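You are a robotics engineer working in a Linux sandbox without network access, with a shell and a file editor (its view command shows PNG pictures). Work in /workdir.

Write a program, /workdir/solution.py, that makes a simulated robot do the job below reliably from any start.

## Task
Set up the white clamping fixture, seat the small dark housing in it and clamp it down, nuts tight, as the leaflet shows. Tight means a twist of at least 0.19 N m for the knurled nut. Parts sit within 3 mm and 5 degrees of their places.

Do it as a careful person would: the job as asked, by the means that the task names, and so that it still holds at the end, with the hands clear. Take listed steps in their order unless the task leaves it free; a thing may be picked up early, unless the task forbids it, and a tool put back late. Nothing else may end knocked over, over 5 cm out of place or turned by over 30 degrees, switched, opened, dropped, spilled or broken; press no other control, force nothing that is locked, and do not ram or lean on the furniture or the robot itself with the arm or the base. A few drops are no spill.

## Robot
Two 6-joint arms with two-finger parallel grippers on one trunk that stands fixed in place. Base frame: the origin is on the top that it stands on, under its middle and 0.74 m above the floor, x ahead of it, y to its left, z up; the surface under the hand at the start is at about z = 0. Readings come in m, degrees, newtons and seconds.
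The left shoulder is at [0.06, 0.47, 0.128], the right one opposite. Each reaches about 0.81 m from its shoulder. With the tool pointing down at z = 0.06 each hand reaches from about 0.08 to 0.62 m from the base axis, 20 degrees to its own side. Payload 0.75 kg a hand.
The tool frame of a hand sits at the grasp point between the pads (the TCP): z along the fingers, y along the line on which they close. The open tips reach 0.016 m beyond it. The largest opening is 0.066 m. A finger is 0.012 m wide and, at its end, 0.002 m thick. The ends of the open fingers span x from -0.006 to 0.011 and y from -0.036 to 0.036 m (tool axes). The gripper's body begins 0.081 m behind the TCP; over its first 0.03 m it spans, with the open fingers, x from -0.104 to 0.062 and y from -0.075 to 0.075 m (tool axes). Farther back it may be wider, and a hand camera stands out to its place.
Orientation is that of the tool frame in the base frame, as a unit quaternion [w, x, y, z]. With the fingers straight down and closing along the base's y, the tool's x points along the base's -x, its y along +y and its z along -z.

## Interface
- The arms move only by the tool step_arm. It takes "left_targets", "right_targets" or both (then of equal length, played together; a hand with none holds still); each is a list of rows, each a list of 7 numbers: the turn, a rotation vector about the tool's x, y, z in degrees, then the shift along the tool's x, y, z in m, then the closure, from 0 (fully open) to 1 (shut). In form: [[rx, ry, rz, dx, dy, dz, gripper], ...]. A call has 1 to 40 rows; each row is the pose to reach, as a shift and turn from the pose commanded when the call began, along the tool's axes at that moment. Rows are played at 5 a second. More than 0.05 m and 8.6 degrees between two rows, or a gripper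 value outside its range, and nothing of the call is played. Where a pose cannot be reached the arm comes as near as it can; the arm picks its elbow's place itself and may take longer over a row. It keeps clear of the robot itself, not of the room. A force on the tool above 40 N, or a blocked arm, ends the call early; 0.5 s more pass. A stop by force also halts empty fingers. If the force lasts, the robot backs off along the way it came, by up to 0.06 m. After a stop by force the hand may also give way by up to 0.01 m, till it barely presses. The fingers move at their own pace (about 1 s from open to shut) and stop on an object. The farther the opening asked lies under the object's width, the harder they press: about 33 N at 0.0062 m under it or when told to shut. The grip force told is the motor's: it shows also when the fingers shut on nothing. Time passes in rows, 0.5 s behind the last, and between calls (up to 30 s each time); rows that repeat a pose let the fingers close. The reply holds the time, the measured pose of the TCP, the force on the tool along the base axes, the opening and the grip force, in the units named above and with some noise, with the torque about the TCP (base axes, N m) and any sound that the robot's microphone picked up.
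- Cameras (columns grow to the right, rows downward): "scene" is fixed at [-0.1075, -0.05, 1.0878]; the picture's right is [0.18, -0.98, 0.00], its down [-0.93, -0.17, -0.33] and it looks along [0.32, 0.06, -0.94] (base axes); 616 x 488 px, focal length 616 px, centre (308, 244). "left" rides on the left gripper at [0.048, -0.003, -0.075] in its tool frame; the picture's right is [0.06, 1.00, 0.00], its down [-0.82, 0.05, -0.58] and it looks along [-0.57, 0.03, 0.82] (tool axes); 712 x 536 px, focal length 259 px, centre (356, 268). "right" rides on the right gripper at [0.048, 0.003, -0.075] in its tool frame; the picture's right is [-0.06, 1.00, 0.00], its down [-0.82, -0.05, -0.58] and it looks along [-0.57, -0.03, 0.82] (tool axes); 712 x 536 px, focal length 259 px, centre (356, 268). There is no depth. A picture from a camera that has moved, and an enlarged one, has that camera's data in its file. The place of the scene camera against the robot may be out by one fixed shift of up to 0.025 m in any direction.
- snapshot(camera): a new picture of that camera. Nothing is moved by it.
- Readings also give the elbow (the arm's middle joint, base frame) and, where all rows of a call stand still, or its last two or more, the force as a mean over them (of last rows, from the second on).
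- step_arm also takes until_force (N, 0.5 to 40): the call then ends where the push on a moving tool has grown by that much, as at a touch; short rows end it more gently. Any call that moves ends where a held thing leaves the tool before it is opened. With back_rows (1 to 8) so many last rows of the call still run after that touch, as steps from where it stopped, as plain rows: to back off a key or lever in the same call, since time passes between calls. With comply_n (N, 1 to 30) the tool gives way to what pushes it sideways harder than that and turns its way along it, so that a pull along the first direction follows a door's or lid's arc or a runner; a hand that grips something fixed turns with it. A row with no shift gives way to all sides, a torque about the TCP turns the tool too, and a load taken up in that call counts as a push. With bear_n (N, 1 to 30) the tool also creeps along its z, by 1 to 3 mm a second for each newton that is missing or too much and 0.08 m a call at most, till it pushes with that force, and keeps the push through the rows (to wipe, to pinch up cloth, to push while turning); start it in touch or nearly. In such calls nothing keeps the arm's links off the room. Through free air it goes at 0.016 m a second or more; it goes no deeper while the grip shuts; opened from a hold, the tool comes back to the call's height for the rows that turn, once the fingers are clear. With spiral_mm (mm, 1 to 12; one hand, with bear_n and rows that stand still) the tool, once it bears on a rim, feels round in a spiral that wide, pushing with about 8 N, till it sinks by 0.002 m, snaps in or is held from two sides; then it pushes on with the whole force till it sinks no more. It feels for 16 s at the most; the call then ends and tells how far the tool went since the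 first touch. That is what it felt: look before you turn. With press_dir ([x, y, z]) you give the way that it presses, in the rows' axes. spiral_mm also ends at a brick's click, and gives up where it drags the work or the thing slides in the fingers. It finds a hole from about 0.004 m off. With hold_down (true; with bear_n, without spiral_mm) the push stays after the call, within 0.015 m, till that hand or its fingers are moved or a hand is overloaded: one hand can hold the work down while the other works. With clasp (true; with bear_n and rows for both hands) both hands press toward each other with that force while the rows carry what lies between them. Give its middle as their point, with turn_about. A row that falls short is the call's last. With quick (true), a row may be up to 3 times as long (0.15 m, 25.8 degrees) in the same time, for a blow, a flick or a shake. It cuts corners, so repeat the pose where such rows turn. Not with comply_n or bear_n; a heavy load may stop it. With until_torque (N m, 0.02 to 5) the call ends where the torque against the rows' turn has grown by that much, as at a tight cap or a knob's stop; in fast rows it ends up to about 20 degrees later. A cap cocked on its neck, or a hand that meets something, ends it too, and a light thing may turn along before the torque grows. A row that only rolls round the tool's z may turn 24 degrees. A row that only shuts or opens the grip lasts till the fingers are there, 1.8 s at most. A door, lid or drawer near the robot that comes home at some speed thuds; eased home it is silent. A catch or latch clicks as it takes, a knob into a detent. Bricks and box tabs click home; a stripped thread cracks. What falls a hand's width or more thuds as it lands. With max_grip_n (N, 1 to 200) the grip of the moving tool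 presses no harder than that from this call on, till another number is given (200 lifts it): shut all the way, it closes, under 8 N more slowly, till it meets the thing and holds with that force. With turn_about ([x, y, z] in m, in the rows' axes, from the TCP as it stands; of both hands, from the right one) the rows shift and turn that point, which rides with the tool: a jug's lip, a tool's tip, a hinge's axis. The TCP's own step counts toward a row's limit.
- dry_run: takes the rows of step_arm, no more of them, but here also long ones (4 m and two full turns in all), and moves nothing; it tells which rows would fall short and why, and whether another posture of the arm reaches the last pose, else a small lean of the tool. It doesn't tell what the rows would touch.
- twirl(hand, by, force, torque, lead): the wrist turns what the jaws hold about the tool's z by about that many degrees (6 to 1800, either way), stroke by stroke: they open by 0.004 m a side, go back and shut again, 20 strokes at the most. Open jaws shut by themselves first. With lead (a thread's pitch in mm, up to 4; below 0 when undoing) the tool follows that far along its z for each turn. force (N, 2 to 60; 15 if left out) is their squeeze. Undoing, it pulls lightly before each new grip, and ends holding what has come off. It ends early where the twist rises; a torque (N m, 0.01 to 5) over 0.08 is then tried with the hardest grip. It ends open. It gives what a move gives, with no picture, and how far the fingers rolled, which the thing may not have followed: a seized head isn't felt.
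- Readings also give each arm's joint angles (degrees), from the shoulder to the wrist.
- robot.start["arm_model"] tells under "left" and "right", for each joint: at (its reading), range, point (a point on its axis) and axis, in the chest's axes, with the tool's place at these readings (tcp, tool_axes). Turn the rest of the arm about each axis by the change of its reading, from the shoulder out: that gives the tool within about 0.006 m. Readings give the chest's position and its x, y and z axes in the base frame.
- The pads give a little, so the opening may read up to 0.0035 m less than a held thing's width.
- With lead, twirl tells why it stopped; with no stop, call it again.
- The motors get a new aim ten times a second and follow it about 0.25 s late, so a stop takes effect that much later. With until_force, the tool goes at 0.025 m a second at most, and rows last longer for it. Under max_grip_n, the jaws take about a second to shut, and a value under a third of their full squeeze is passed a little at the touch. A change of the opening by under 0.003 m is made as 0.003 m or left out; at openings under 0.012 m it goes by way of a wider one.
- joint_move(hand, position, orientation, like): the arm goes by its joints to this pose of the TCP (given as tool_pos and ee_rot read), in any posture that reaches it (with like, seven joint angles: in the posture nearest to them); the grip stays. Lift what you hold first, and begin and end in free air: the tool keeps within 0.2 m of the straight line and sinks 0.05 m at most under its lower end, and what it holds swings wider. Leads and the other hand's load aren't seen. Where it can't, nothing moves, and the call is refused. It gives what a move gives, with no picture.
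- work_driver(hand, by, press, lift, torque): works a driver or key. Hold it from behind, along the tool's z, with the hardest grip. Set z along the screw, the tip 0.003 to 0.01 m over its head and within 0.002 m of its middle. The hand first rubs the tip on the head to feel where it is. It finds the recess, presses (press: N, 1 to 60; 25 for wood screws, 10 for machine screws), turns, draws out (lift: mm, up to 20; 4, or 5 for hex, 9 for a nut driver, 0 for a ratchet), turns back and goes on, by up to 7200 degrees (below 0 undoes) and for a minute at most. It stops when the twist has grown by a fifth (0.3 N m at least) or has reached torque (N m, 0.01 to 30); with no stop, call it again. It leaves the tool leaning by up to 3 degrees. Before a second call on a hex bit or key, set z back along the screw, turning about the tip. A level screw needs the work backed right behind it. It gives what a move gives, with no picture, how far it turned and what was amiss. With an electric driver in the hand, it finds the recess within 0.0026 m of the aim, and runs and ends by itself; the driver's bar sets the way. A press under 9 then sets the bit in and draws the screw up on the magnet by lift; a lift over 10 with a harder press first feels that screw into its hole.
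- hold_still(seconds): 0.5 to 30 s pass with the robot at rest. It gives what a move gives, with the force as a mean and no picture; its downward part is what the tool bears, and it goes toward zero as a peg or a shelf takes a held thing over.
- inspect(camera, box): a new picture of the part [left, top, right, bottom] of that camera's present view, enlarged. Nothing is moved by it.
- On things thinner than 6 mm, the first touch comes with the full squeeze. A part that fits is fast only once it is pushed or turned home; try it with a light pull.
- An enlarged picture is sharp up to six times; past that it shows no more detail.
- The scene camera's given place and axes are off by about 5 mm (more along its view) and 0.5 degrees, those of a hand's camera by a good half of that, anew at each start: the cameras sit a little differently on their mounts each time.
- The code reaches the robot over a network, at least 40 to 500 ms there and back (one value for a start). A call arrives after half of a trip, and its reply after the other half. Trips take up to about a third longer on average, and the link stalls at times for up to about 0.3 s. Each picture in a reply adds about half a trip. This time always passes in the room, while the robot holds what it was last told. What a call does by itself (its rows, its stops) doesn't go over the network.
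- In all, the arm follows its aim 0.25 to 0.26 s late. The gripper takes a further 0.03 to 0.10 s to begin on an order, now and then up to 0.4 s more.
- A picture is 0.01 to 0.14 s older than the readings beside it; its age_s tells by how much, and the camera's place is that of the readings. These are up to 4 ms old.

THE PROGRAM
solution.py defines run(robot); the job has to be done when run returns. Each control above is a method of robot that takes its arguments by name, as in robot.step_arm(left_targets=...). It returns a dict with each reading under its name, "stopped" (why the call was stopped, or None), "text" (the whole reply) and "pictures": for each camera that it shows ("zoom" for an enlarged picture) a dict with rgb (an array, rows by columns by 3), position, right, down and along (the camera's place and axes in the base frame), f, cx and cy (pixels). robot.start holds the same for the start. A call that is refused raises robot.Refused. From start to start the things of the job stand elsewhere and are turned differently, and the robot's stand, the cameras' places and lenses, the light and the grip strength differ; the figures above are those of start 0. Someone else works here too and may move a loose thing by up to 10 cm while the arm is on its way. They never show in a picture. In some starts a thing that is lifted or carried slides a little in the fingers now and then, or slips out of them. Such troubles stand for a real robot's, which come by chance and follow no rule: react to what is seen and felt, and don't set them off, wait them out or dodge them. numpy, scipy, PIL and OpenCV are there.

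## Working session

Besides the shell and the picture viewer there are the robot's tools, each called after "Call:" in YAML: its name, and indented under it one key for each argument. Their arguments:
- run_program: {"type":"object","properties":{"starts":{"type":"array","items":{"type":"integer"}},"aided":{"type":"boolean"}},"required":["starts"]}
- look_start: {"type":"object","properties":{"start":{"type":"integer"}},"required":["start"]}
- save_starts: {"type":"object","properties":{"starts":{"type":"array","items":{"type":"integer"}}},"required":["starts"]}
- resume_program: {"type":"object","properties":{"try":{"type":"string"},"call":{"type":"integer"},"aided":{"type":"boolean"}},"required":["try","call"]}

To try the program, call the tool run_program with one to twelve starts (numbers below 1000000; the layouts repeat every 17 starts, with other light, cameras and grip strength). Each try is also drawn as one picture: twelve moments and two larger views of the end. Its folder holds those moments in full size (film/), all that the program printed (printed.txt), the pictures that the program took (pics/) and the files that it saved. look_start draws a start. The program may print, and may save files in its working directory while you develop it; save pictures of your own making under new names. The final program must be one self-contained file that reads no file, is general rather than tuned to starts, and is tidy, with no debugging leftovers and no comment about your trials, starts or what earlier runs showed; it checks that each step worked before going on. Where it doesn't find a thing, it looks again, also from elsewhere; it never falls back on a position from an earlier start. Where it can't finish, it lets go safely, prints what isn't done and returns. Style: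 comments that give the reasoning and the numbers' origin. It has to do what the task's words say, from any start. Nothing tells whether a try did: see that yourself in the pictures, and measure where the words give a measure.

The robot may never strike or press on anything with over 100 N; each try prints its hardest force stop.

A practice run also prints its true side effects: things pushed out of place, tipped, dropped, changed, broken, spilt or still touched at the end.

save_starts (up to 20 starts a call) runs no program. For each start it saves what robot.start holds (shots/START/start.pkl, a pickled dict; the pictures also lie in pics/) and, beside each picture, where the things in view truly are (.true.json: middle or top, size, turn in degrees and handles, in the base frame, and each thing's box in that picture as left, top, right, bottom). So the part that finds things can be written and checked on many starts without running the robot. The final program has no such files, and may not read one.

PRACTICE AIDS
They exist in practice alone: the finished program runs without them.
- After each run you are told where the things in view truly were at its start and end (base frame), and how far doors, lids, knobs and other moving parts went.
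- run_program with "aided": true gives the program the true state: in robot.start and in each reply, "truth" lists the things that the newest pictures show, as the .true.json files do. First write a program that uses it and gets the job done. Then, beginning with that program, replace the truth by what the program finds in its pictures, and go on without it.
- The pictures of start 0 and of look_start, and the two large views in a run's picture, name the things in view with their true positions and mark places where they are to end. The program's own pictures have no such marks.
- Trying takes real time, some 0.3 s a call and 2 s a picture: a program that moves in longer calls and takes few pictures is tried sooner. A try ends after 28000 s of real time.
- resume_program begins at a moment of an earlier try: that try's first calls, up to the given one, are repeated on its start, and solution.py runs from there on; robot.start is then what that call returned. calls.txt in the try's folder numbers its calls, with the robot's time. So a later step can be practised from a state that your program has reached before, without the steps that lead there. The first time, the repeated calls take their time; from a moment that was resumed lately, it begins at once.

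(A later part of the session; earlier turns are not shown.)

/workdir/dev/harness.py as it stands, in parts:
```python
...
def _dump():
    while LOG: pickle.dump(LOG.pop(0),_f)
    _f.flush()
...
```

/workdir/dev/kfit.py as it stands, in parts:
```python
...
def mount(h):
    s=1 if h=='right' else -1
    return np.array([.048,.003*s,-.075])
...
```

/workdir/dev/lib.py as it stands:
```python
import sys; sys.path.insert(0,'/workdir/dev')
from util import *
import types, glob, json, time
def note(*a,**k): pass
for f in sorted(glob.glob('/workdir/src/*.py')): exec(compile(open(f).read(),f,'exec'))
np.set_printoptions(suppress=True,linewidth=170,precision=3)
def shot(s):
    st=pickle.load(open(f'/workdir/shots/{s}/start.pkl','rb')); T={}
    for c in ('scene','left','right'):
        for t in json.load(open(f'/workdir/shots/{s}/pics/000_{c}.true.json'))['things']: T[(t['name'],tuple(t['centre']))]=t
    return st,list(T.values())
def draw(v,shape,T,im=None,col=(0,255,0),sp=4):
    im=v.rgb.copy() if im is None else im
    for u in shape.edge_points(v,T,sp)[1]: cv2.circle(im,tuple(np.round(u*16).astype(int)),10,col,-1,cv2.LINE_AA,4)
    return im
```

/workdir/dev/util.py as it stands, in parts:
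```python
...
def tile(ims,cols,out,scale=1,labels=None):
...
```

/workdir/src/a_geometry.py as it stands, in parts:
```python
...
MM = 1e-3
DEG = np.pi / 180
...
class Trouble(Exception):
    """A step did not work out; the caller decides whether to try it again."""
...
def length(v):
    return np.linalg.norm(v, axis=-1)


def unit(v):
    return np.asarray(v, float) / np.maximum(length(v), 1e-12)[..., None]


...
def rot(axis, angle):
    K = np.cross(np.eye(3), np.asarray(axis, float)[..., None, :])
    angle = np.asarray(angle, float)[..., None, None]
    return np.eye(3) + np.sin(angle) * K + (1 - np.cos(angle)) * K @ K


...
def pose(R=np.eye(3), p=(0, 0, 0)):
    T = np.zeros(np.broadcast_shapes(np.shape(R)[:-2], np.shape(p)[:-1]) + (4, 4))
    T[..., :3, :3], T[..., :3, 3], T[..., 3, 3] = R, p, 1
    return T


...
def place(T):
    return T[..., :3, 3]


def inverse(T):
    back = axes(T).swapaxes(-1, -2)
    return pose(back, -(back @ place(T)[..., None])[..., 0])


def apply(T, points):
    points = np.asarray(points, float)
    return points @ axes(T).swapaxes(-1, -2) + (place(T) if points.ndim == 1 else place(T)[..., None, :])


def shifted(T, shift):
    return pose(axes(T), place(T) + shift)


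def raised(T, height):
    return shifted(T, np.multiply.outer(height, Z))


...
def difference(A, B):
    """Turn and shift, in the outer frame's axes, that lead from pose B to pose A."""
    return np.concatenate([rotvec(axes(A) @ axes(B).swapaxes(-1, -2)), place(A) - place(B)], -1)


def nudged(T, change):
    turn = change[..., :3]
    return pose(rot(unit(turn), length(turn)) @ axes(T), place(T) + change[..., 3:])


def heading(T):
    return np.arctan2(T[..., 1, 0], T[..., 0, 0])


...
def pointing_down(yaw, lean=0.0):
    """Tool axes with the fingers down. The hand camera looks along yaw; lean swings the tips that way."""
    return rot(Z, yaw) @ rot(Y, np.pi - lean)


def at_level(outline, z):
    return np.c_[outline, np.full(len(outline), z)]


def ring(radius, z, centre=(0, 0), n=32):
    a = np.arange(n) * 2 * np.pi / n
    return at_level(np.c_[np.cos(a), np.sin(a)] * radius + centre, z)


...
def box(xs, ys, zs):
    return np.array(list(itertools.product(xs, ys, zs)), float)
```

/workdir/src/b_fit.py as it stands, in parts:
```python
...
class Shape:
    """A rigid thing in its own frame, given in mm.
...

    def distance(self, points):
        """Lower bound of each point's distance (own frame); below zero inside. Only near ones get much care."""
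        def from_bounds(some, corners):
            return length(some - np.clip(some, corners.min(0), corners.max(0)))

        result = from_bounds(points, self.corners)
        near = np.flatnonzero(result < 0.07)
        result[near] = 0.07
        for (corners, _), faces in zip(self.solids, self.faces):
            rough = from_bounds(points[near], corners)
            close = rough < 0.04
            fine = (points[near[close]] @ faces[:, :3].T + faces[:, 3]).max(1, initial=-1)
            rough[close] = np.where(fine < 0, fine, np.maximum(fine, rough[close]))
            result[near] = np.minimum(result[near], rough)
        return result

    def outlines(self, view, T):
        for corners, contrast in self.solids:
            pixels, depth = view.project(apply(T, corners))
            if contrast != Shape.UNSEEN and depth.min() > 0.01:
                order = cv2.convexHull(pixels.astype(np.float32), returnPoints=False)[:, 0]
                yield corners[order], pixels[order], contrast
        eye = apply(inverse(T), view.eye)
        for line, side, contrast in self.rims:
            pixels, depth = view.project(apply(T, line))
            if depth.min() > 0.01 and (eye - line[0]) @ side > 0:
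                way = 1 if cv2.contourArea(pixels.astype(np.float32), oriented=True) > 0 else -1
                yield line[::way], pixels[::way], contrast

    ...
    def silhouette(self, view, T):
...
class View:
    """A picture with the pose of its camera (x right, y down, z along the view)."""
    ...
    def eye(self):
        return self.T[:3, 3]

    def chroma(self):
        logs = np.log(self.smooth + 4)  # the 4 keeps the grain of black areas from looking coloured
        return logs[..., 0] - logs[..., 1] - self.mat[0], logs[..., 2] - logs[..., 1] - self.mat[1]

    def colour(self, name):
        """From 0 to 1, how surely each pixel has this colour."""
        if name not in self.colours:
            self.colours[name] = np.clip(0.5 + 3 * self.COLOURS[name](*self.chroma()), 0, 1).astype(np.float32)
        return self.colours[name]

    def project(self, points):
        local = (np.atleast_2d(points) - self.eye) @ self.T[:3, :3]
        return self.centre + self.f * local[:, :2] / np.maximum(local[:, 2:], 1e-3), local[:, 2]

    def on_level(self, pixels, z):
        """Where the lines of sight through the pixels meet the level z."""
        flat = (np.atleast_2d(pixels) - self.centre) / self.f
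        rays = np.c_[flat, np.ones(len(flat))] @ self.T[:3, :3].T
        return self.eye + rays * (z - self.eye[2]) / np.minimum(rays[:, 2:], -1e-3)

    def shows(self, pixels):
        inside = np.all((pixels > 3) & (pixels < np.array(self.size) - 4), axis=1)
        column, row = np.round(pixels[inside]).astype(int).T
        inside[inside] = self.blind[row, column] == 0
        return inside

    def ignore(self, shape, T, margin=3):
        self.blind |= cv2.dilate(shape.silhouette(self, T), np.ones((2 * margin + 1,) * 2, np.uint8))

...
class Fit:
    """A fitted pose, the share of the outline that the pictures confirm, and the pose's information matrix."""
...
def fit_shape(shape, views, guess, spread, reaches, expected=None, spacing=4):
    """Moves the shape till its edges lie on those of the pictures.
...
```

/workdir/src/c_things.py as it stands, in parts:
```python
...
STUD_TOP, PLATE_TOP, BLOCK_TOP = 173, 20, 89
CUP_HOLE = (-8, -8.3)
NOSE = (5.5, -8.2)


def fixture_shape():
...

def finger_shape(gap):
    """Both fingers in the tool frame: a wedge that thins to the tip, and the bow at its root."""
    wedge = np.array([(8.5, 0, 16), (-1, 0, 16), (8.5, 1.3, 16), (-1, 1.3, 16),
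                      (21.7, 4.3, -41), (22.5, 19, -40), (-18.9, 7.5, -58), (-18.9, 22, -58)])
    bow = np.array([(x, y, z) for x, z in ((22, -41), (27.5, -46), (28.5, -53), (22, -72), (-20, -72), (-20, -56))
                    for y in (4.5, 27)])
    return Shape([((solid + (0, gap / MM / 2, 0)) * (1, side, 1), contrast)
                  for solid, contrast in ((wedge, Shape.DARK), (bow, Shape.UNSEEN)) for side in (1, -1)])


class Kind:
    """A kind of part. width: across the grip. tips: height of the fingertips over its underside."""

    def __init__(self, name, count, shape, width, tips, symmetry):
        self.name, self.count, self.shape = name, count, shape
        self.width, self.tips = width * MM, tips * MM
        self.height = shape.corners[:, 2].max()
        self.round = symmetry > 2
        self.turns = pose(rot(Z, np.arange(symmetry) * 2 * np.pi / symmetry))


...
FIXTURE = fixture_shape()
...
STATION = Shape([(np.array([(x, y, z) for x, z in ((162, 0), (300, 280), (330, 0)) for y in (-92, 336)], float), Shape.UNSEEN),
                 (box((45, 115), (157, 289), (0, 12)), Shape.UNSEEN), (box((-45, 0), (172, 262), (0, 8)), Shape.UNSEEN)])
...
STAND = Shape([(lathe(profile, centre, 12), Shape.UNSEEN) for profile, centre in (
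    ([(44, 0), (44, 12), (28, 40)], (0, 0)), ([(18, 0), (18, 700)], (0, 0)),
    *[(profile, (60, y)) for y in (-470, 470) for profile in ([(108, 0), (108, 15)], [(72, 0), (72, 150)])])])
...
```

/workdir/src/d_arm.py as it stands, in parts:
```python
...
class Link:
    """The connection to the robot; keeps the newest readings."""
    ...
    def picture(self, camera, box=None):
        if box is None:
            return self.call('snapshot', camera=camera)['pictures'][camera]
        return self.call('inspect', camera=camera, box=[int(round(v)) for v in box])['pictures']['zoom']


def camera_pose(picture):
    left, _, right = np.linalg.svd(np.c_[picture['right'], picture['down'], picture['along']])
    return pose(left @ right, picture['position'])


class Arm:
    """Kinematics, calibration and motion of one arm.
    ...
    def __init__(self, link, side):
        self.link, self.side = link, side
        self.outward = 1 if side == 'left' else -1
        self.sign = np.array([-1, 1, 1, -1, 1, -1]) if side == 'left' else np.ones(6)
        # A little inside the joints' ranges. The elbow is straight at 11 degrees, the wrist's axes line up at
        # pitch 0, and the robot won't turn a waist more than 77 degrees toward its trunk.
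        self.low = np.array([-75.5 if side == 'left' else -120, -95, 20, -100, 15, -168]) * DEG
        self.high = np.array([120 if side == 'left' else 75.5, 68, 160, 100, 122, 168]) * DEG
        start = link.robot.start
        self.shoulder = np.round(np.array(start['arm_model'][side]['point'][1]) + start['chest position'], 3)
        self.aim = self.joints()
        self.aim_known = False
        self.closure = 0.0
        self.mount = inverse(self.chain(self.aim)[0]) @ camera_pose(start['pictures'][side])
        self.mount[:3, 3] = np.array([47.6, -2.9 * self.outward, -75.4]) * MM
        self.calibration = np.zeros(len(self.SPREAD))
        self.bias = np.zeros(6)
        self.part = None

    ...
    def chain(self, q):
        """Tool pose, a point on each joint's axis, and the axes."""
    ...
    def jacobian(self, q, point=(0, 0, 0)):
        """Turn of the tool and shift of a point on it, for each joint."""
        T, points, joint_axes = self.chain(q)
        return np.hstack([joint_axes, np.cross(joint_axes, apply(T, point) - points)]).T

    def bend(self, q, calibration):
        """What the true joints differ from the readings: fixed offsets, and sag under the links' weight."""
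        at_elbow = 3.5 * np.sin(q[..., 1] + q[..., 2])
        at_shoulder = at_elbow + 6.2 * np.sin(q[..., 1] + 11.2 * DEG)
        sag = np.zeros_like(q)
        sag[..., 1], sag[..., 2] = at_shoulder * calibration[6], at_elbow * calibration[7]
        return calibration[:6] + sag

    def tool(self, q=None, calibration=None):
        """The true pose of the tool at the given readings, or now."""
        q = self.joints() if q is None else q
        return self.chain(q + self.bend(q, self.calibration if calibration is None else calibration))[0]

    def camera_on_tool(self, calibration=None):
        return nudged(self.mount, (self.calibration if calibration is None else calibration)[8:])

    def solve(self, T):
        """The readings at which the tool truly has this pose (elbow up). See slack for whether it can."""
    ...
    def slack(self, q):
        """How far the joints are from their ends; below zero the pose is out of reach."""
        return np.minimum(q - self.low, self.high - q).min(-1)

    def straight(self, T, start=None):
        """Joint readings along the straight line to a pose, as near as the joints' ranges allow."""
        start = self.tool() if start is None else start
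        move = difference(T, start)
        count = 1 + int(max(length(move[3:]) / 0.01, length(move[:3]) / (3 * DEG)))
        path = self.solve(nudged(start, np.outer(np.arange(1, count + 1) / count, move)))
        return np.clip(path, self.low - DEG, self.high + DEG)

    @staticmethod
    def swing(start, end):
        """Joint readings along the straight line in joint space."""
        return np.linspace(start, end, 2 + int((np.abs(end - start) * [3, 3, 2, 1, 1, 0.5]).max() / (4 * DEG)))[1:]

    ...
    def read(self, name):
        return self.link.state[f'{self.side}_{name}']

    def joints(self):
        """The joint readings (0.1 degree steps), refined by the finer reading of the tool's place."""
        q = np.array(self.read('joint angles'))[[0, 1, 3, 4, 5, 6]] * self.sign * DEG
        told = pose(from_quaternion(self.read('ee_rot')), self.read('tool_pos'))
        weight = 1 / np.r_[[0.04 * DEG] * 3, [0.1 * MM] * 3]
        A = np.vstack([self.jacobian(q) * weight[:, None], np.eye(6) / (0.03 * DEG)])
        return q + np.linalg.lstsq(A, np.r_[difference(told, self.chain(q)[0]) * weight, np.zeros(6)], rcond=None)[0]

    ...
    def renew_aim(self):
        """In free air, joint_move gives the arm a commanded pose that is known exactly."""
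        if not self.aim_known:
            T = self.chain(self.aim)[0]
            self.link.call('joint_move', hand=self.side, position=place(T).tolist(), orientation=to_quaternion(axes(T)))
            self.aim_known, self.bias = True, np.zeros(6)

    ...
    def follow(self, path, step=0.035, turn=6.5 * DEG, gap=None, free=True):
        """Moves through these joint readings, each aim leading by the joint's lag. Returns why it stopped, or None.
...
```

View /workdir/tmp/a.png

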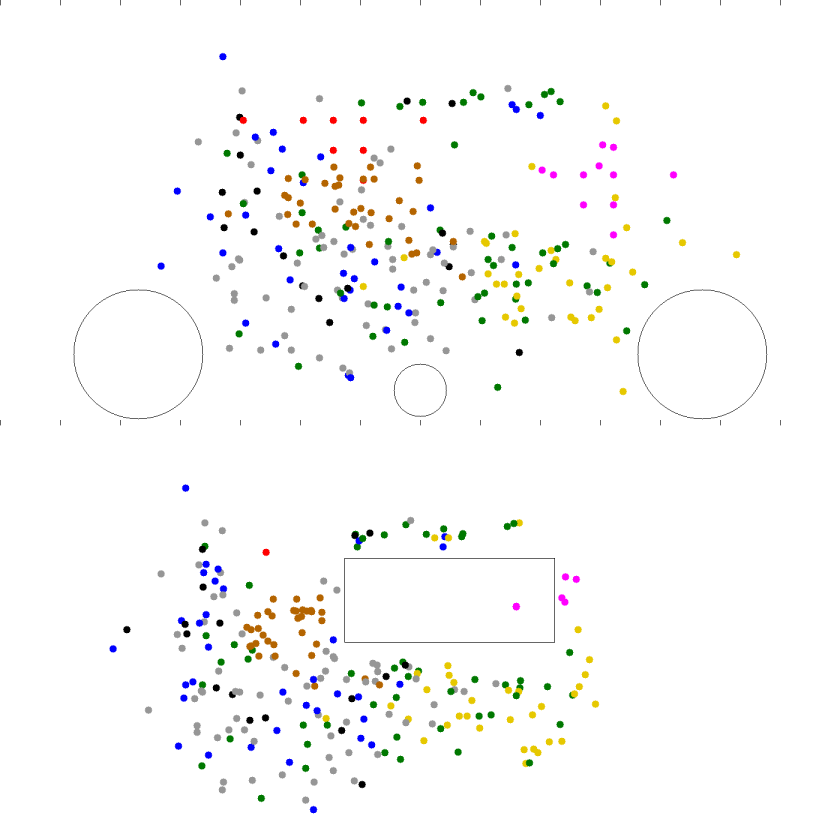

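```bash
cd /workdir && cat dev/exp2.py dev/dry1.py; cd dev; python dry1.py | head -70; python - <<'E'
from lib import *
st,_=shot(0); m=st['arm_model']['right']; print({k:m[k] for k in ('at','range')})
for s in range(17):
    st,tr=shot(s)
    for t in tr:
        c=t['centre']; az=np.degrees(np.arctan2(.47-abs(c[1]),c[0]-.06)); r=np.hypot(.47-abs(c[1]),c[0]-.06)
        if az>76 or c[0]>.49: print(s,t['name'],c,t['yaw'],'lean',round(np.degrees(np.arcsin(r*np.sin(np.radians(az-75.5))/.216))) if az>76 else round(r,3))
E
```

```text
def run(robot):
    link=Link(robot); A={s:Arm(link,s) for s in ('left','right')}
    def jm(a,T):
        link.call('joint_move',hand=a.side,position=[float(v) for v in T[:3,3]],orientation=to_quaternion(T[:3,:3])); a.aim=a.solve(T,False)
    for a in A.values(): jm(a,pose(pointing_down(a.outward*60*DEG),[0.19,0.68*a.outward,0.28]))
    link.picture('scene')
    a=A['left']; jm(a,pose(pointing_down(-60*DEG),[0.25,0.2,0.2]))
    n=0
    # the hand seen by the scene camera and the other hand
    b=A['right']
    for yaw in (-90,0,90,-180):
        jm(a,pose(pointing_down(yaw*DEG),[0.22,0.2,0.12]))
        jm(b,pose(pointing_down(80*DEG,80*DEG),[0.22,-0.02,0.27]))
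        note('hand',T=a.tool(),cam=b.tool()@b.camera_on_tool()); link.picture('right')
    jm(b,pose(pointing_down(-60*DEG),[0.19,-0.68,0.28]))
    e=np.array(robot.start['pictures']['scene']['position']); c=np.array([0.22,0.05,0.3]); u=unit(e-c); zz=unit(np.cross(X,u)); zz*=-np.sign(zz[1])
    for x in (-u,np.cross(u,zz),-np.cross(u,zz)):
        T=pose(np.c_[x,np.cross(zz,x),zz],c+zz*0.1)
        try: jm(a,T)
        except robot.Refused as er: print(er); continue
        v=View(robot.start['pictures']['scene'],camera_pose(robot.start['pictures']['scene'])); (p,),_=v.project(c)
        note('hand',T=a.tool(),cam=v.T); link.picture('scene',[p[0]-130,p[1]-103,p[0]+130,p[1]+103])
    _dump()
from lib import *
import re
L=load('007_start13'); D=[k for n,k,r in L if n=='note:dry']
tab={}
for k in D:
    m=re.search(r'short: row ([\d, ]+) \((.*?);',k['text'])
    if not m: s='free'
    else:
        rows=[int(x) for x in m.group(1).split(',')]; first=32
        while first-1 in rows: first-=1
        s=f"{280-8*(first-1)}"+('' if 'body' in m.group(2) else '*') if 32 in rows else 'free*'
    tab.setdefault((k['z'],k['yaw'],k['lean']),{})[k['ang']]=s
for k,v in tab.items(): print(k,v)
(0.02, 0, 0) {-30: '224*', 0: '160', 45: '192', 90: '280'}
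(0.02, -45, 0) {-30: '224*', 0: '160', 45: '192', 90: '280'}
(0.02, -90, 0) {-30: '224*', 0: '160', 45: '192', 90: '280'}
(0.02, -135, 0) {-30: '280*', 0: '168', 45: '184', 90: '280'}
(0.02, 180, 0) {-30: '216*', 0: '160', 45: '192', 90: '280'}
(0.02, 90, 0) {-30: '216*', 0: '160', 45: '184', 90: '280'}
(0.02, 45, 0) {-30: '216*', 0: '160', 45: '184', 90: '280'}
(0.02, 180, 25) {-30: '104*', 0: '80', 45: '88', 90: '280'}
(0.02, -90, 25) {-30: '192', 0: '144', 45: '168', 90: '280'}
(0.02, -135, 25) {-30: '120', 0: '88', 45: '104', 90: '280'}
(0.02, 0, -25) {-30: '104*', 0: '80', 45: '88', 90: '280'}
(0.02, 0, 25) {-30: '280', 0: '248', 45: '280', 90: '280'}
(0.02, 180, 45) {-30: '56*', 0: '40', 45: '72', 90: '112'}
(0.02, -90, 45) {-30: '176', 0: '128', 45: '152', 90: '280'}
(0.02, -135, 45) {-30: '96', 0: '72', 45: '48', 90: '192'}
(0.1, 0, 0) {0: '160', 45: '192', 90: '280'}
(0.1, -45, 0) {0: '160', 45: '192', 90: '280'}
(0.1, -90, 0) {0: '160', 45: '192', 90: '280'}
(0.1, -135, 0) {0: '168', 45: '184', 90: '280'}
(0.1, 180, 0) {0: '160', 45: '192', 90: '280'}
(0.1, 90, 0) {0: '160', 45: '184', 90: '280'}
(0.1, 45, 0) {0: '160', 45: '184', 90: '280'}
(0.1, 180, 25) {0: '80', 45: '88', 90: '280'}
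(0.1, -90, 25) {0: '144', 45: '168', 90: '280'}
(0.1, -135, 25) {0: '88', 45: '104', 90: '280'}
(0.1, 0, -25) {0: '80', 45: '88', 90: '280'}
(0.1, 0, 25) {0: '248', 45: '280', 90: '280'}
(0.2, 0, 0) {0: '160', 45: '192', 90: '280'}
(0.2, -45, 0) {0: '160', 45: '184', 90: '280'}
(0.2, -90, 0) {0: '160', 45: '192', 90: '280'}
(0.2, -135, 0) {0: '168', 45: '184', 90: '280'}
(0.2, 180, 0) {0: '160', 45: '192', 90: '280'}
(0.2, 90, 0) {0: '160', 45: '184', 90: '280'}
(0.2, 45, 0) {0: '160', 45: '184', 90: '280'}
(0.2, 180, 25) {0: '80*', 45: '88', 90: '280'}
(0.2, -90, 25) {0: '144', 45: '168', 90: '280'}
(0.2, -135, 25) {0: '88', 45: '104', 90: '280'}
(0.2, 0, -25) {0: '80*', 45: '88', 90: '280'}
(0.2, 0, 25) {0: '248', 45: '280', 90: '280'}
{'at': [50.18, 8.33, 0.0, 67.69, 0.15, 105.22, 49.95], 'range': [[-175.0, 175.0], [-104.0, 70.0], [0.0, 0.0], [2.0, 178.0], [-175.0, 175.0], [-105.0, 126.0], [-175.0, 175.0]]}
0 vee saddle [0.077, 0.241, 0.012] 179.0 lean 11
0 clamp bar [0.122, -0.142, 0.006] -57.0 lean 6
0 thick washer [0.066, -0.043, 0.003] -148.0 lean 28
0 thick washer [0.129, 0.008, 0.003] -179.0 lean 13
0 knurled nut [0.08, 0.026, 0.01] -115.0 lean 25
1 locating cup [0.113, 0.151, 0.015] 89.0 lean 8
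1 vee saddle [0.025, 0.12, 0.012] 154.0 lean 34
1 clamp bar [-0.002, -0.338, 0.006] -83.0 lean 26
1 thick washer [0.101, 0.058, 0.003] 10.0 lean 17
1 thick washer [0.121, -0.219, 0.003] -73.0 lean 1
1 thick washer [0.151, -0.091, 0.003] -44.0 lean 2
1 knurled nut [0.005, -0.129, 0.01] 161.0 lean 40
2 vee saddle [0.1, 0.056, 0.012] -26.0 lean 17
2 thick washer [0.086, -0.017, 0.003] -130.0 lean 24
3 thick washer [0.499, 0.297, 0.003] -152.0 lean 0.472
4 thick washer [0.167, 0.011, 0.003] -165.0 lean 3
4 knurled nut [0.09, 0.079, 0.01] 124.0 lean 19
5 knurled nut [0.117, -0.175, 0.01] 75.0 lean 5
5 knurled nut [0.496, -0.088, 0.01] 42.0 lean 0.58
6 clamp bar [0.084, -0.327, 0.006] 124.0 lean 3
6 clamp bar [0.112, -0.157, 0.006] -77.0 lean 7
6 thick washer [0.091, 0.226, 0.003] -164.0 lean 8
6 thick washer [0.029, 0.118, 0.003] 77.0 lean 33
6 knurled nut [0.146, -0.034, 0.01] 163.0 lean 7
7 knurled nut [0.498, -0.218, 0.01] 105.0 lean 0.505
8 thick washer [0.503, -0.146, 0.003] -97.0 lean 0.549
9 thick washer [0.054, 0.168, 0.003] 121.0 lean 22
9 knurled nut [0.116, -0.103, 0.01] -35.0 lean 10
10 locating cup [0.063, -0.165, 0.015] -72.0 lean 20
10 knurled nut [0.139, 0.055, 0.01] 52.0 lean 7
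11 vee saddle [0.14, 0.037, 0.012] 68.0 lean 8
11 vee saddle [0.021, 0.116, 0.012] 120.0 lean 36
11 thick washer [0.069, 0.048, 0.003] 52.0 lean 27
11 thick washer [0.067, 0.266, 0.003] -17.0 lean 12
11 thick washer [0.144, 0.087, 0.003] -72.0 lean 4
12 thick washer [0.113, 0.009, 0.003] 128.0 lean 17
12 knurled nut [0.04, 0.203, 0.01] -78.0 lean 24
13 thick washer [0.067, 0.215, 0.003] -99.0 lean 15
13 thick washer [0.07, 0.318, 0.003] -143.0 lean 8
13 knurled nut [0.142, 0.077, 0.01] -81.0 lean 5
14 vee saddle [0.556, 0.329, 0.012] -99.0 lean 0.516
14 thick washer [0.037, 0.129, 0.003] 129.0 lean 30
15 thick washer [0.108, 0.09, 0.003] 178.0 lean 13
15 thick washer [0.166, -0.038, 0.003] 9.0 lean 1
15 knurled nut [0.493, -0.207, 0.01] -161.0 lean 0.507
16 vee saddle [0.129, 0.019, 0.012] 165.0 lean 12
16 knurled nut [0.094, 0.302, 0.01] 153.0 lean 2
```

```bash
cd /workdir && python - <<'E'
import re
p='src/c_things.py'; s=open(p).read()
old=s[s.index('def finger_shape'):s.index('class Kind')]
new='''def finger_shape(gap):
    """Both fingers in the tool frame: a wedge that thins to the tip, and the bow at its root."""
    wedge = np.array([(8.5, 0, 16), (-1.5, 0, 16), (8.5, 1.5, 16), (-1.5, 1.5, 16),
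                      (21.7, 4.3, -41), (22.5, 17.6, -40), (-18.9, 2.5, -58), (-18.9, 22, -58)])
    bow = np.array([(x, y, z) for x, z in ((22, -41), (27.5, -46), (28.5, -53), (26, -80), (-20, -80), (-20, -56))
                    for y in (2.5, 28)])
    return Shape([((solid + (0, gap / MM / 2, 0)) * (1, side, 1), contrast)
                  for solid, contrast in ((wedge, Shape.DARK), (bow, Shape.UNSEEN)) for side in (1, -1)])


'''
s=s.replace(old,new); open(p,'w').write(s)
p='src/b_fit.py'; s=open(p).read()
old=s[s.index('    def distance(self'):s.index('    def outlines')]
s=s.replace(old,''); open(p,'w').write(s)
E
cat > src/e_room.py <<'E'


# ---------------------------------------------------------------- room to move

def hand_points(gap):
    """Points on the hand's lower surfaces (tool frame), close enough that no stud slips between them."""
    def face(xs, ys, z, spacing=7):
        return box(*[np.linspace(a, b, 2 + int((b - a) / spacing)) for a, b in (xs, ys)], [z])

    body = [face((-20, 33), (-76, 76), -73), face((-20, 33), (-76, 76), -102, 30),  # the fingers' rail
            face((33, 63), (-8, 8), -75), face((63, 63), (-8, 8), -96),  # the hand camera
            face((-110, -27), (-24, 24), -103), face((-110, -110), (-24, 24), -143, 16),  # the box on the other side
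            ring(36, -140, n=8), ring(40, -200, n=8)]  # the wrist
    finger = [face((-1.5 - 0.24 * up, 8.5 + 0.24 * up), (0, 1.5 + 0.29 * up), 16 - up, 9) for up in (0, 5, 12, 22, 35, 50)]
    finger = np.vstack(finger + [face((-20, 28.5), (3, 28), -46, 9)]) + (0, gap / MM / 2, 0)
    return np.vstack(body + [finger, finger * (1, -1, 1)]) * MM


class Relief:
    """A map of how high things stand on the bench; tells how much room an arm has."""
    CELL = 2 * MM
    CORNER = np.array([-0.2, -0.8])
    SIZE = (500, 800)
    MARGINS = np.array([0, 2, 4, 6, 10, 16]) * MM

    def __init__(self, things):
        top = np.zeros(self.SIZE, np.float32)
        for shape, T in things:
            for (corners, _), faces in zip(shape.solids, shape.faces):
                corners, planes = apply(T, corners), faces @ inverse(T)
                cells = self.cells(corners)
                first, last = cells.min(0), cells.max(0) + 1
                inside = np.zeros(last - first, np.uint8)
                cv2.fillConvexPoly(inside, cv2.convexHull((cells - first)[:, ::-1].astype(np.int32)), 1)
                under = np.argwhere(inside) + first
                roofs = planes[planes[:, 2] > 0.1]
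                heights = (-((self.CORNER + under * self.CELL) @ roofs[:, :2].T + roofs[:, 3]) / roofs[:, 2]).min(1)
                np.maximum.at(top, tuple(under.T), np.minimum(heights, corners[:, 2].max()))
        self.maps = [cv2.dilate(top, cv2.getStructuringElement(cv2.MORPH_ELLIPSE, (1 + 2 * round(margin / self.CELL),) * 2))
                     for margin in self.MARGINS]

    @classmethod
    def cells(cls, points):
        return np.clip(np.rint((points[..., :2] - cls.CORNER) / cls.CELL).astype(int), 0, np.array(cls.SIZE) - 1)

    def height(self, point):
        return float(self.maps[0][tuple(self.cells(point))])

    def room(self, arm, q, gap, load=None):
        """For each posture, how far the arm and its load stay from everything (16 mm at most); -1 mm if they touch.

        The fingertips need room only to their sides: they are meant to come down to what a part lies on.
        """
        T, (shoulder, _, elbow, wrist, *_), _ = arm.chain(q + arm.bend(q, arm.calibration))
        own = hand_points(gap)
        upright = np.clip((0.01 - own[:, 2]) / 0.03, 0, 1)
        # Upper arm and forearm are some 60 mm thick; their undersides are what could touch.
        share = np.linspace(0, 1, 16)[:, None]
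        links = np.concatenate([(shoulder + share * (elbow - shoulder)[:, None])[:, 8:],
                                elbow[:, None] + share * (wrist - elbow)[:, None]], 1)
        across = 0.022 * unit(np.cross(Z, wrist - shoulder))[:, None]
        points = [apply(T, own)] + [links + k * across - 0.035 * Z for k in (-1, 0, 1)]
        points = np.concatenate(points + ([apply(T, load)] if load is not None else []), 1)
        upright = np.r_[upright, np.ones(points.shape[1] - len(own))]
        rows, columns = np.moveaxis(self.cells(points), -1, 0)
        cells, heights = rows * self.SIZE[1] + columns, points[..., 2] + (1 - upright) * 1.5 * MM
        room, clear = np.full(len(q), -MM), np.arange(len(q))
        for margin, top in zip(self.MARGINS, self.maps):
            clear = clear[(heights[clear] - margin * upright >= top.take(cells[clear])).all(1)]
            room[clear] = margin
        return room

    def route(self, arm, end):
        """A joint path to these readings: straight up, across and straight down, no higher than it has to be."""
        start = arm.joints()
        A, B = arm.tool(start), arm.tool(end)
        load = None if arm.part is None else apply(arm.part.held, arm.part.kind.shape.corners)
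        gap = max(arm.gap, (1 - arm.closure) * arm.OPENING)
        wanted = self.room(arm, np.array([start, end]), gap, load)
        best = None
        for pull, rise in itertools.product((1, 0.8, 0.6), np.arange(0, 0.36, 0.03)):
            level = min(A[2, 3], B[2, 3]) + rise
            up, down = (np.vstack([q, arm.straight(raised(T, level - T[2, 3]), T)]) if level > T[2, 3] else q[None]
                        for q, T in ((start, A), (end, B)))
            middle = arm.tool((up[-1] + down[-1]) / 2)
            middle = arm.within(arm.solve(shifted(middle, (pull - 1) * (place(middle) - arm.shoulder) * (1, 1, 0))))
            across = np.vstack([arm.swing(up[-1], middle), arm.swing(middle, down[-1])])
            path = np.vstack([up, across, down[::-1]])
            # Near its two ends the path can't have more room than the ends themselves have.
            tips = place(arm.tool(path))
            need = np.minimum(self.MARGINS[-1], np.minimum(*[room + 0.25 * np.maximum(length((tips - place(T))[:, :2]) - 0.01, 0)
                                                           for room, T in zip(wanted, (A, B))]))
            lack = (need - self.room(arm, path, gap, load)).max()
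            if best is None or lack < best[0]:
                best = lack, path, self.room(arm, path, gap, load).min()
            if lack <= 3 * MM:
                break
        if best[2] < min(wanted.min(), 2 * MM):
            raise Trouble('no free way for the arm')
        return best[1]
E
python - <<'E'
p='/workdir/src/d_arm.py'; s=open(p).read()
s=s.replace('''        path = self.solve(nudged(start, np.outer(np.arange(1, count + 1) / count, move)))
        return np.clip(path, self.low - DEG, self.high + DEG)
''','''        return self.within(self.solve(nudged(start, np.outer(np.arange(1, count + 1) / count, move))))
''')
s=s.replace('''    def straight(self''','''    def within(self, q):
        return np.clip(q, self.low - 0.5 * DEG, self.high + 0.5 * DEG)

    def straight(self''')
s=s.replace('''68, 160, 100''','''68, 166, 100''')
s=s.replace('''        self.mount[:3, 3] = np.array([47.6, -2.9 * self.outward, -75.4]) * MM
''','''        self.mount[:3, 3] = np.array([47.6, -2.9 * self.outward, -75.4]) * MM
        self.lens = start['pictures'][side]
''')
open(p,'w').write(s)
E
cat > src/f_see.py <<'E'


# ---------------------------------------------------------------- finding things in a picture

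class TopView:
    """A picture redrawn as seen from straight above, true to scale for whatever lies at the given level."""
    BENCH = np.array([(-0.06, -0.62), (0.66, 0.62)])

    def __init__(self, view, level, cell):
        frame = view.on_level(box((0, view.size[0]), (0, view.size[1]), [0])[:, :2], level)[:, :2]
        self.corner, far = np.clip([frame.min(0), frame.max(0)], *self.BENCH)
        self.level, self.cell = level, cell
        shape = np.maximum(2, (far - self.corner) // cell).astype(int)
        pixels, depth = view.project(self.point(np.indices(shape).reshape(2, -1).T))
        self.pixels = pixels.reshape(*shape, 2).astype(np.float32)
        self.grain = (depth / view.f).reshape(shape)  # the size of one of the picture's pixels, cell by cell
        self.seen = (view.shows(pixels) & (depth > 0.02)).reshape(shape)
        self.blur = 0.4 * cell / np.median(self.grain[self.seen]) if self.seen.any() else 0

    def point(self, cells):
        return at_level(self.corner + np.atleast_2d(cells) * self.cell, self.level)

    def redraw(self, image):
        if self.blur > 0.6:
            image = cv2.GaussianBlur(image, (0, 0), self.blur)
        return cv2.remap(image, self.pixels, None, cv2.INTER_LINEAR, borderMode=cv2.BORDER_REPLICATE)

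    def stencil(self, reach):
        """The x and y of a square of cells round a middle one."""
        n = int(reach / self.cell) + 1
        return (np.indices((2 * n + 1,) * 2) - n) * self.cell

    def mean(self, image, weights):
        """For each cell, the weighted mean of the image round it; what isn't seen counts as zero."""
        return cv2.filter2D((image * self.seen).astype(np.float32), -1, (weights / np.abs(weights).sum()).astype(np.float32),
                            borderType=cv2.BORDER_CONSTANT)

    def oblongs(self, image, half_x, half_y, border, yaws):
        """How much an oblong stands out from its border, cell by cell, and at which yaw it does most."""
        x, y = self.stencil(np.hypot(half_x, half_y) + border)
        scores = []
        for yaw in yaws:
            out = np.maximum(np.abs(x * np.cos(yaw) + y * np.sin(yaw)) - half_x, np.abs(y * np.cos(yaw) - x * np.sin(yaw)) - half_y)
            scores.append(self.mean(image, 1.0 * (out < 0)) - 0.7 * self.mean(image, 1.0 * ((out > 0) & (out < border))))
        return np.max(scores, 0), yaws[np.argmax(scores, 0)]

    def peaks(self, score, least, spacing, count):
        """The cells with the highest scores, no two closer than the spacing."""
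        score, found = score.astype(np.float32), []
        while len(found) < count and score.max() >= least:
            found.append(np.unravel_index(score.argmax(), score.shape))
            cv2.circle(score, tuple(map(int, found[-1][::-1])), int(spacing / self.cell), -1, -1)
        return found


def mat_chroma(picture):
    """The colour of the green mat as this camera shows it."""
    view = View(picture, pose())
    red, blue = view.chroma()
    green = (red < -0.12) & (blue < -0.08) & (view.smooth[..., 1] > 40)
    return np.median(red[green]), np.median(blue[green])


def find_fixture(view, spread):
    """The fixture's plate is the one white oblong of its size; its blocks and studs tell which way round it is."""
    top = TopView(view, PLATE_TOP * MM, 5 * MM)
    grey, mat = view.smooth.mean(2), view.colour('mat') > 0.5
    if not mat.any():
        return Fit(pose())
    white = np.clip(grey / np.median(grey[mat]) - 1, 0, 1) * (1 - view.colour('amber'))
    score, yaws = top.oblongs(top.redraw(white), 70 * MM, 175 * MM, 20 * MM, np.arange(0, 180, 6) * DEG)
    guesses = [pose(rot(Z, yaws[cell] + turn), top.point(cell)[0]) @ pose(p=np.array([0, 49 + along, -PLATE_TOP]) * MM)
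               for cell in top.peaks(score, 0.15, 0.08, 2) for turn in (0, np.pi) for along in (-25, 0, 25)]
    fits = [fit_shape(FIXTURE, [view], T, spread, (16, 12, 8, 5, 3, 2)) for T in guesses]
    return max(fits, key=lambda fit: fit.support * min(fit.points, 200), default=Fit(pose()))
E
cat > src/g_bench.py <<'E'


# ---------------------------------------------------------------- what is known of the work place

class Bench:
    """Keeps the places of the fixture and the parts, takes the pictures and calibrates the arms by them."""

    def __init__(self, link):
        self.link = link
        self.arms = [Arm(link, side) for side in ('left', 'right')]
        self.mats = {name: mat_chroma(picture) for name, picture in link.robot.start['pictures'].items()}
        self.scene_pose = camera_pose(link.robot.start['pictures']['scene'])
        self.fixture = None
        self.sightings = []  # of the fixture: arm, joint readings, pose in the camera's frame, weight
        self.loose, self.placed = [], []

    def things(self, without=None):
        """Shape and pose of all that stands on the bench."""
        fixed = [(STAND, pose())] + ([] if self.fixture is None else [(FIXTURE, self.fixture), (STATION, self.fixture)])
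        return fixed + [(part.kind.shape, part.T) for part in self.loose + self.placed if part is not without and part.held is None]

    # -- pictures

    def look(self, arm, point=None, width=None):
        """A picture from the hand; with a point, enlarged to show this width round it."""
        T, window = arm.tool() @ arm.camera_on_tool(), None
        if point is not None:
            whole = View(arm.lens, T)
            (middle,), (depth,) = whole.project(point)
            half = np.array(whole.size) / 2 * np.clip(width * whole.f / depth / whole.size[1], 1 / 6, 1)
            middle = np.clip(middle, half, whole.size - half)
            window = [*(middle - half), *(middle + half)]
        view = View(self.link.picture(arm.side, window), T, self.mats[arm.side])
        view.ignore(finger_shape(arm.gap), arm.tool(), 1.2 * MM / 0.1 * view.f)
        note('view', side=arm.side, q=arm.joints(), gap=arm.gap, T=T, tool=arm.tool())  # DEV
        return view

    def overview(self, window=None):
        view = View(self.link.picture('scene', window), self.scene_pose, self.mats['scene'])
        note('view', side='scene', T=self.scene_pose)  # DEV
        return view

    # -- calibration

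    def measure_fingers(self, arm):
        """Where the camera really sits, from the two open fingertips in an enlarged picture."""
        tips = np.array([(3.5 * MM, side * arm.gap / 2, 16 * MM) for side in (1, -1)])
        view = self.look(arm, apply(arm.tool(), tips.mean(0)), 0.075)
        view.T = arm.mount
        view.blind[:] = 1
        for pixel, depth in zip(*view.project(tips)):
            cv2.circle(view.blind, tuple(map(int, pixel)), int(16 * MM * view.f / depth), 0, -1)
        fingers = finger_shape(arm.gap)
        fits = [fit_shape(fingers, [view], pose(p=shift * MM), [0.1 * DEG] * 3 + [3 * MM] * 3, (24, 16, 10, 5, 3, 2), pose())
                for shift in box([0], (-3, 0, 3), (-4, 0, 4))]
        fit = max(fits, key=lambda fit: fit.support)
        note('fingers', side=arm.side, T=fit.T, support=fit.support)  # DEV
        if fit.support > 0.7:
            arm.tips_seen = apply(inverse(arm.mount) @ fit.T, TIP)
        return fit.support > 0.7

    def sight(self, arm, view, fit):
        """Adds a sighting of the fixture. Besides the fit's own error, each joint is taken to be off by 0.05 degrees."""
        q = arm.joints()
        play = arm.jacobian(q, apply(inverse(arm.tool(q)), place(fit.T))) * 0.05 * DEG
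        covariance = np.linalg.inv(fit.information + np.eye(6)) + play @ play.T
        self.sightings.append((arm, q, inverse(view.T) @ fit.T, np.linalg.cholesky(np.linalg.inv(covariance)).T))

    def calibrate(self):
        """Fits both arms' calibration, and the fixture's place on the bench, to all sightings."""
        def split(x):
            return dict(zip(self.arms, x[3:].reshape(2, -1))), pose(rot(Z, x[2]), (x[0], x[1], 0))

        def errors(x):
            calibrations, fixture = split(x)
            result = [(x[:3] - first[:3]) / spread[:3], x[3:] / spread[3:]]
            for arm, calibration in calibrations.items():
                camera = arm.camera_on_tool(calibration)
                if arm.tips_seen is not None:
                    result.append((apply(camera, arm.tips_seen) - TIP) / (0.3 * MM))
                own = [sighting[1:] for sighting in self.sightings if sighting[0] is arm]
                if own:
                    q, seen, weight = map(np.array, zip(*own))
                    result.append(weight @ difference(arm.tool(q, calibration) @ camera @ seen, fixture)[..., None])
            return np.concatenate([part.ravel() for part in result])

        first = np.r_[self.fixture[:2, 3], heading(self.fixture), *[arm.calibration for arm in self.arms]]
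        spread = np.r_[0.02, 0.02, 2 * DEG, Arm.SPREAD, Arm.SPREAD]
        solution = least_squares(errors, first, x_scale=spread, loss='soft_l1', f_scale=2, max_nfev=12, ftol=1e-4)
        calibrations, self.fixture = split(solution.x)
        for arm, calibration in calibrations.items():
            arm.calibration = calibration
        note('cal', x=solution.x, cost=solution.cost, n=len(self.sightings))  # DEV
E
python - <<'E'
p='/workdir/src/d_arm.py'; s=open(p).read()
s=s.replace('''        self.bias = np.zeros(6)
        self.part = None''','''        self.tips_seen = None  # the point between the fingertips, in the camera's frame
        self.bias = np.zeros(6)
        self.part = None''')
open(p,'w').write(s)
p='/workdir/src/c_things.py'; s=open(p).read()
s=s.replace('''NOSE = (5.5, -8.2)
''','''NOSE = (5.5, -8.2)
TIP = np.array([3.5, 0, 16]) * MM  # midway between the fingertips, in the tool's frame
''')
open(p,'w').write(s)
p='/workdir/src/b_fit.py'; s=open(p).read()
s=s.replace('''    def ignore(self, shape, T, margin=3):
        self.blind |= cv2.dilate(shape.silhouette(self, T), np.ones((2 * margin + 1,) * 2, np.uint8))''','''    def ignore(self, shape, T, margin=3):
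        self.blind |= cv2.dilate(shape.silhouette(self, T), np.ones((2 * int(margin) + 1,) * 2, np.uint8))''')
open(p,'w').write(s)
E
cat > dev/stage1.py <<'E'

def run(robot):
    link=Link(robot); B=Bench(link)
    def go(a,T,**k):
        a.renew_aim()
        e=a.follow(Relief(B.things()).route(a,a.solve(T)),**k)
        if e: print('stop',e)
    def park(a): go(a,pose(pointing_down(a.outward*60*DEG),[0.19,0.68*a.outward,0.28]))
    for a in B.arms: park(a)
    for a in B.arms: print('tips',B.measure_fingers(a))
    sv=B.overview(); f=find_fixture(sv,[1*DEG,1*DEG,5*DEG,.03,.03,.02]); print('scene',round(f.support,2),f.points,place(f.T).round(3),round(heading(f.T)/DEG,1))
    scene_fit=f
    p=sv.eye+(place(f.T)-sv.eye); B.fixture=pose(rot(Z,heading(f.T)),p*[1,1,0])
    w,h=sv.size
    for i in range(3):
        for j in range(3): B.overview([w*i*.31,h*j*.31,w*(i*.31+.38),h*(j*.31+.38)])
    for a in B.arms:
        c=apply(B.fixture,[0,-.03,0]); s=a.outward
        for k,(dx,dy,z,yaw,lean) in enumerate([(-.08,.08,.29,-15,0),(-.03,.14,.23,-90,-5),(-.17,.0,.22,10,8),(-.02,.05,.26,50,-12),(-.16,.3,.2,-60,18)]):
            T=pose(pointing_down(yaw*s*DEG,lean*DEG),c+[dx,dy*s,z])
            while a.slack(a.solve(T))<(6 if k else 12)*DEG: T=shifted(T,0.01*unit((a.shoulder+[.2,0,0]-place(T))*[1,1,0]))
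            go(a,T); v=B.look(a)
            sp=[3*DEG]*3+[.02]*3
            f=fit_shape(FIXTURE,[v],B.fixture,sp,(24,16,12,8,5,3,2)) if k else Fit(pose())
            if f.support<.55: f=max(f,find_fixture(v,[3*DEG,3*DEG,6*DEG,.03,.03,.02]),key=lambda f:f.support)
            print(a.side,round(f.support,2),f.points,(difference(f.T,B.fixture)/np.r_[[DEG]*3,[MM]*3]).round(1))
            if f.support>.45: B.sight(a,v,f); B.calibrate()
        park(a)
    print(place(B.fixture).round(4),heading(B.fixture)/DEG)
    _dump()
E
cat > dev/t3.py <<'E'
from lib import *
ims=[]
for s in range(17):
    st,tr=shot(s); link=Link(types.SimpleNamespace(start=st)); B=Bench(link); t=time.time()
    v=View(st['pictures']['scene'],B.scene_pose,B.mats['scene']); f=find_fixture(v,[1*DEG,1*DEG,5*DEG,.03,.03,.02])
    F=np.array([t for t in tr if t['name']=='nose pad'][0]['centre'])+[-.08,-.257,-.024]
    print(s,np.round(list(B.mats.values()),2).ravel(),round(f.support,2),f.points,((place(f.T)-F)/MM).round(),round(heading(f.T)/DEG,1),round(time.time()-t,1),end=' | ')
    for a in B.arms:
        v=View(st['pictures'][a.side],a.tool()@a.camera_on_tool(),B.mats[a.side]); v.ignore(finger_shape(a.gap),a.tool()); f=find_fixture(v,[3*DEG,3*DEG,6*DEG,.03,.03,.02])
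        print(round(f.support,2),f.points,((place(f.T)-F)/MM).round(),end=' ')
        if s in (0,12): im=draw(v,FIXTURE,f.T); im[v.blind>0,0]+=60; ims.append(im)
    print()
B.fixture=pose(p=F); t=time.time(); R=Relief(B.things()); print(time.time()-t); a=B.arms[0]; t=time.time()
p=R.route(a,a.solve(pose(pointing_down(60*DEG),[.19,.68,.28]))); print(len(p),time.time()-t,len(hand_points(.03)))
tile(ims,2,'tmp/a.png',.8)
E
python dev/t3.py
```

```text
0 [-0.21 -0.18 -0.2  -0.2  -0.2  -0.21] 0.77 351 [23.  2.  0.] -0.0 0.6 | 0.92 405 [-36.   4.  -5.] 0.76 499 [-0. 20.  1.] 
1 [-0.21 -0.18 -0.21 -0.21 -0.21 -0.22] 0.8 328 [-7. 12.  0.] -0.3 0.5 | 0.97 437 [ 0.  8. -5.] 0.62 569 [-12.  19.   2.] 
2 [-0.2  -0.21 -0.19 -0.21 -0.2  -0.27] 0.43 346 [190.  84.  48.] -0.3 0.6 | 0.92 294 [6. 4. 1.] 0.34 262 [203. 212.   7.] 
3 [-0.18 -0.22 -0.14 -0.24 -0.24 -0.18] 0.4 329 [180.  30.  38.] 179.3 0.7 | 0.45 207 [205.  75.  -1.] 0.94 387 [ 5. -3.  7.] 
4 [-0.19 -0.2  -0.23 -0.18 -0.22 -0.21] 0.42 377 [195. 107.  29.] -2.1 0.8 | 0.9 295 [21. 14. -9.] 0.79 390 [-9. -2. -3.] 
5 [-0.19 -0.23 -0.22 -0.19 -0.28 -0.19] 0.46 314 [173. 104.  62.] -179.0 0.8 | 0.89 292 [  3.  13. -13.] 0.78 339 [2. 4. 4.] 
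6 [-0.17 -0.24 -0.2  -0.21 -0.23 -0.2 ] 0.84 320 [-2. 17. -2.] -0.4 0.7 | 0.26 306 [-29.  42. -35.] 0.77 409 [-2. -3. -7.] 
7 [-0.23 -0.21 -0.21 -0.16 -0.23 -0.21] 0.87 334 [21. -1. -0.] -0.3 0.7 | 0.54 265 [228. 137.  14.] 0.65 347 [ -6. -14.  -6.] 
8 [-0.22 -0.22 -0.18 -0.24 -0.18 -0.22] 0.35 321 [206.  65.   7.] 178.0 0.6 | 0.49 291 [226. 169. -17.] 0.79 393 [ 10. -24.   0.] 
9 [-0.19 -0.22 -0.19 -0.23 -0.15 -0.26] 0.72 332 [-1. 20.  5.] -0.0 0.6 | 0.27 219 [141. 337.  -9.] 0.81 309 [13.  4. -3.] 
10 [-0.22 -0.19 -0.23 -0.19 -0.18 -0.25] 0.81 311 [13. -4.  7.] -0.0 0.7 | 0.18 259 [153. 314. -12.] 0.59 400 [16. 22.  8.] 
11 [-0.16 -0.25 -0.19 -0.23 -0.16 -0.28] 0.95 332 [-9.  3. 14.] 0.0 0.7 | 0.53 199 [230. 141.  -5.] 0.9 325 [ 10. -12.  -8.] 
12 [-0.13 -0.15 -0.15 -0.24 -0.21 -0.22] 0.77 339 [21. -0.  9.] 0.0 0.8 | 0.28 281 [ 54.  87. -20.] 0.62 220 [43. 26. 10.] 
13 [-0.22 -0.21 -0.21 -0.22 -0.23 -0.22] 0.91 343 [20.  5. -0.] -0.1 0.8 | 0.9 387 [-19.  -0.   4.] 0.35 308 [ 237. -541.  -28.] 
14 [-0.2  -0.18 -0.15 -0.27 -0.21 -0.23] 0.39 351 [237. 145.  24.] -0.4 0.7 | 0.96 332 [-5.  0. -4.] 0.76 390 [1. 6. 3.] 
15 [-0.2  -0.21 -0.18 -0.21 -0.18 -0.26] 0.4 345 [203. 110.  14.] -0.4 0.6 | 0.6 212 [251. 100. -22.] 0.75 389 [-4.  0. -7.] 
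16 [-0.19 -0.22 -0.19 -0.21 -0.17 -0.23] 0.97 343 [-13. -20.   4.] 0.1 0.7 | 0.58 215 [231. 137. -22.] 0.95 381 [  7. -36. -41.] 
0.028210163116455078
84 0.014826774597167969 552
```

```bash
cd /workdir && sed -i 's/top.peaks(score, 0.15, 0.08, 2) for turn in (0, np.pi) for along in (-25, 0, 25)/top.peaks(score, 0.1, 0.1, 6) for turn in (0, np.pi) for along in (-30, 0, 30)/' src/f_see.py && python dev/t3.py | cut -c 40-
```

```text
 0.77 351 [23.  2.  1.] -0.0 1.7 | 0.92 405 [-36.   4.  -5.] 0.76 499 [-0. 20.  1.] 
 0.79 328 [-7. 12.  0.] -0.3 1.6 | 0.97 437 [ 0.  8. -5.] 0.49 594 [-11.  19.   7.] 
 0.45 346 [190.  84.  49.] -0.3 1.7 | 0.91 294 [6. 4. 1.] 0.81 350 [ 2. 11.  6.] 
 0.58 328 [  4. -22.   3.] 0.2 1.9 | 0.96 236 [12.  2.  7.] 0.94 387 [ 5. -3.  7.] 
 0.42 374 [193.  72.  32.] 178.4 1.7 | 0.89 295 [21. 14. -9.] 0.79 390 [-9. -2. -3.] 
 0.82 310 [-20.   1.   3.] 0.2 1.7 | 0.88 292 [  3.  13. -13.] 0.78 339 [2. 4. 4.] 
 0.84 320 [-2. 17. -2.] -0.4 1.8 | 0.25 314 [291. 275. -19.] 0.77 409 [-2. -3. -7.] 
 0.87 334 [21. -1. -0.] -0.3 1.8 | 0.7 209 [  34. -148.   -8.] 0.64 348 [ -6. -14.  -6.] 
 0.57 330 [22. -6. -4.] -0.2 1.7 | 0.89 300 [1. 5. 3.] 0.79 393 [ 10. -24.   0.] 
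 0.73 331 [-1. 20.  5.] -0.1 1.8 | 0.38 166 [138. 221. -16.] 0.81 309 [13.  4. -3.] 
] 0.8 311 [13. -4.  7.] -0.0 1.9 | 0.19 231 [149. 312. -13.] 0.72 395 [16. 22.  8.] 
] 0.95 332 [-9.  3. 14.] 0.1 1.5 | 0.97 236 [18.  5. -3.] 0.9 325 [ 10. -12.  -8.] 
] 0.77 339 [21. -0.  9.] 0.0 1.7 | 0.31 228 [ 53. 121.  21.] 0.62 220 [43. 26. 10.] 
] 0.91 343 [20.  5. -0.] -0.1 1.8 | 0.9 387 [-19.  -0.   4.] 0.54 208 [ 224. -699.  -15.] 
] 0.39 335 [270. 155. -49.] 179.5 1.5 | 0.95 332 [-5.  0. -4.] 0.76 390 [1. 6. 3.] 
] 0.41 384 [ 12. -46. 136.] 91.7 1.5 | 0.96 315 [ -2. -12.   5.] 0.74 390 [-4.  0. -7.] 
] 0.97 343 [-13. -20.   4.] 0.1 1.4 | 0.58 215 [231. 137. -22.] 0.95 381 [  7. -36. -41.] 
```

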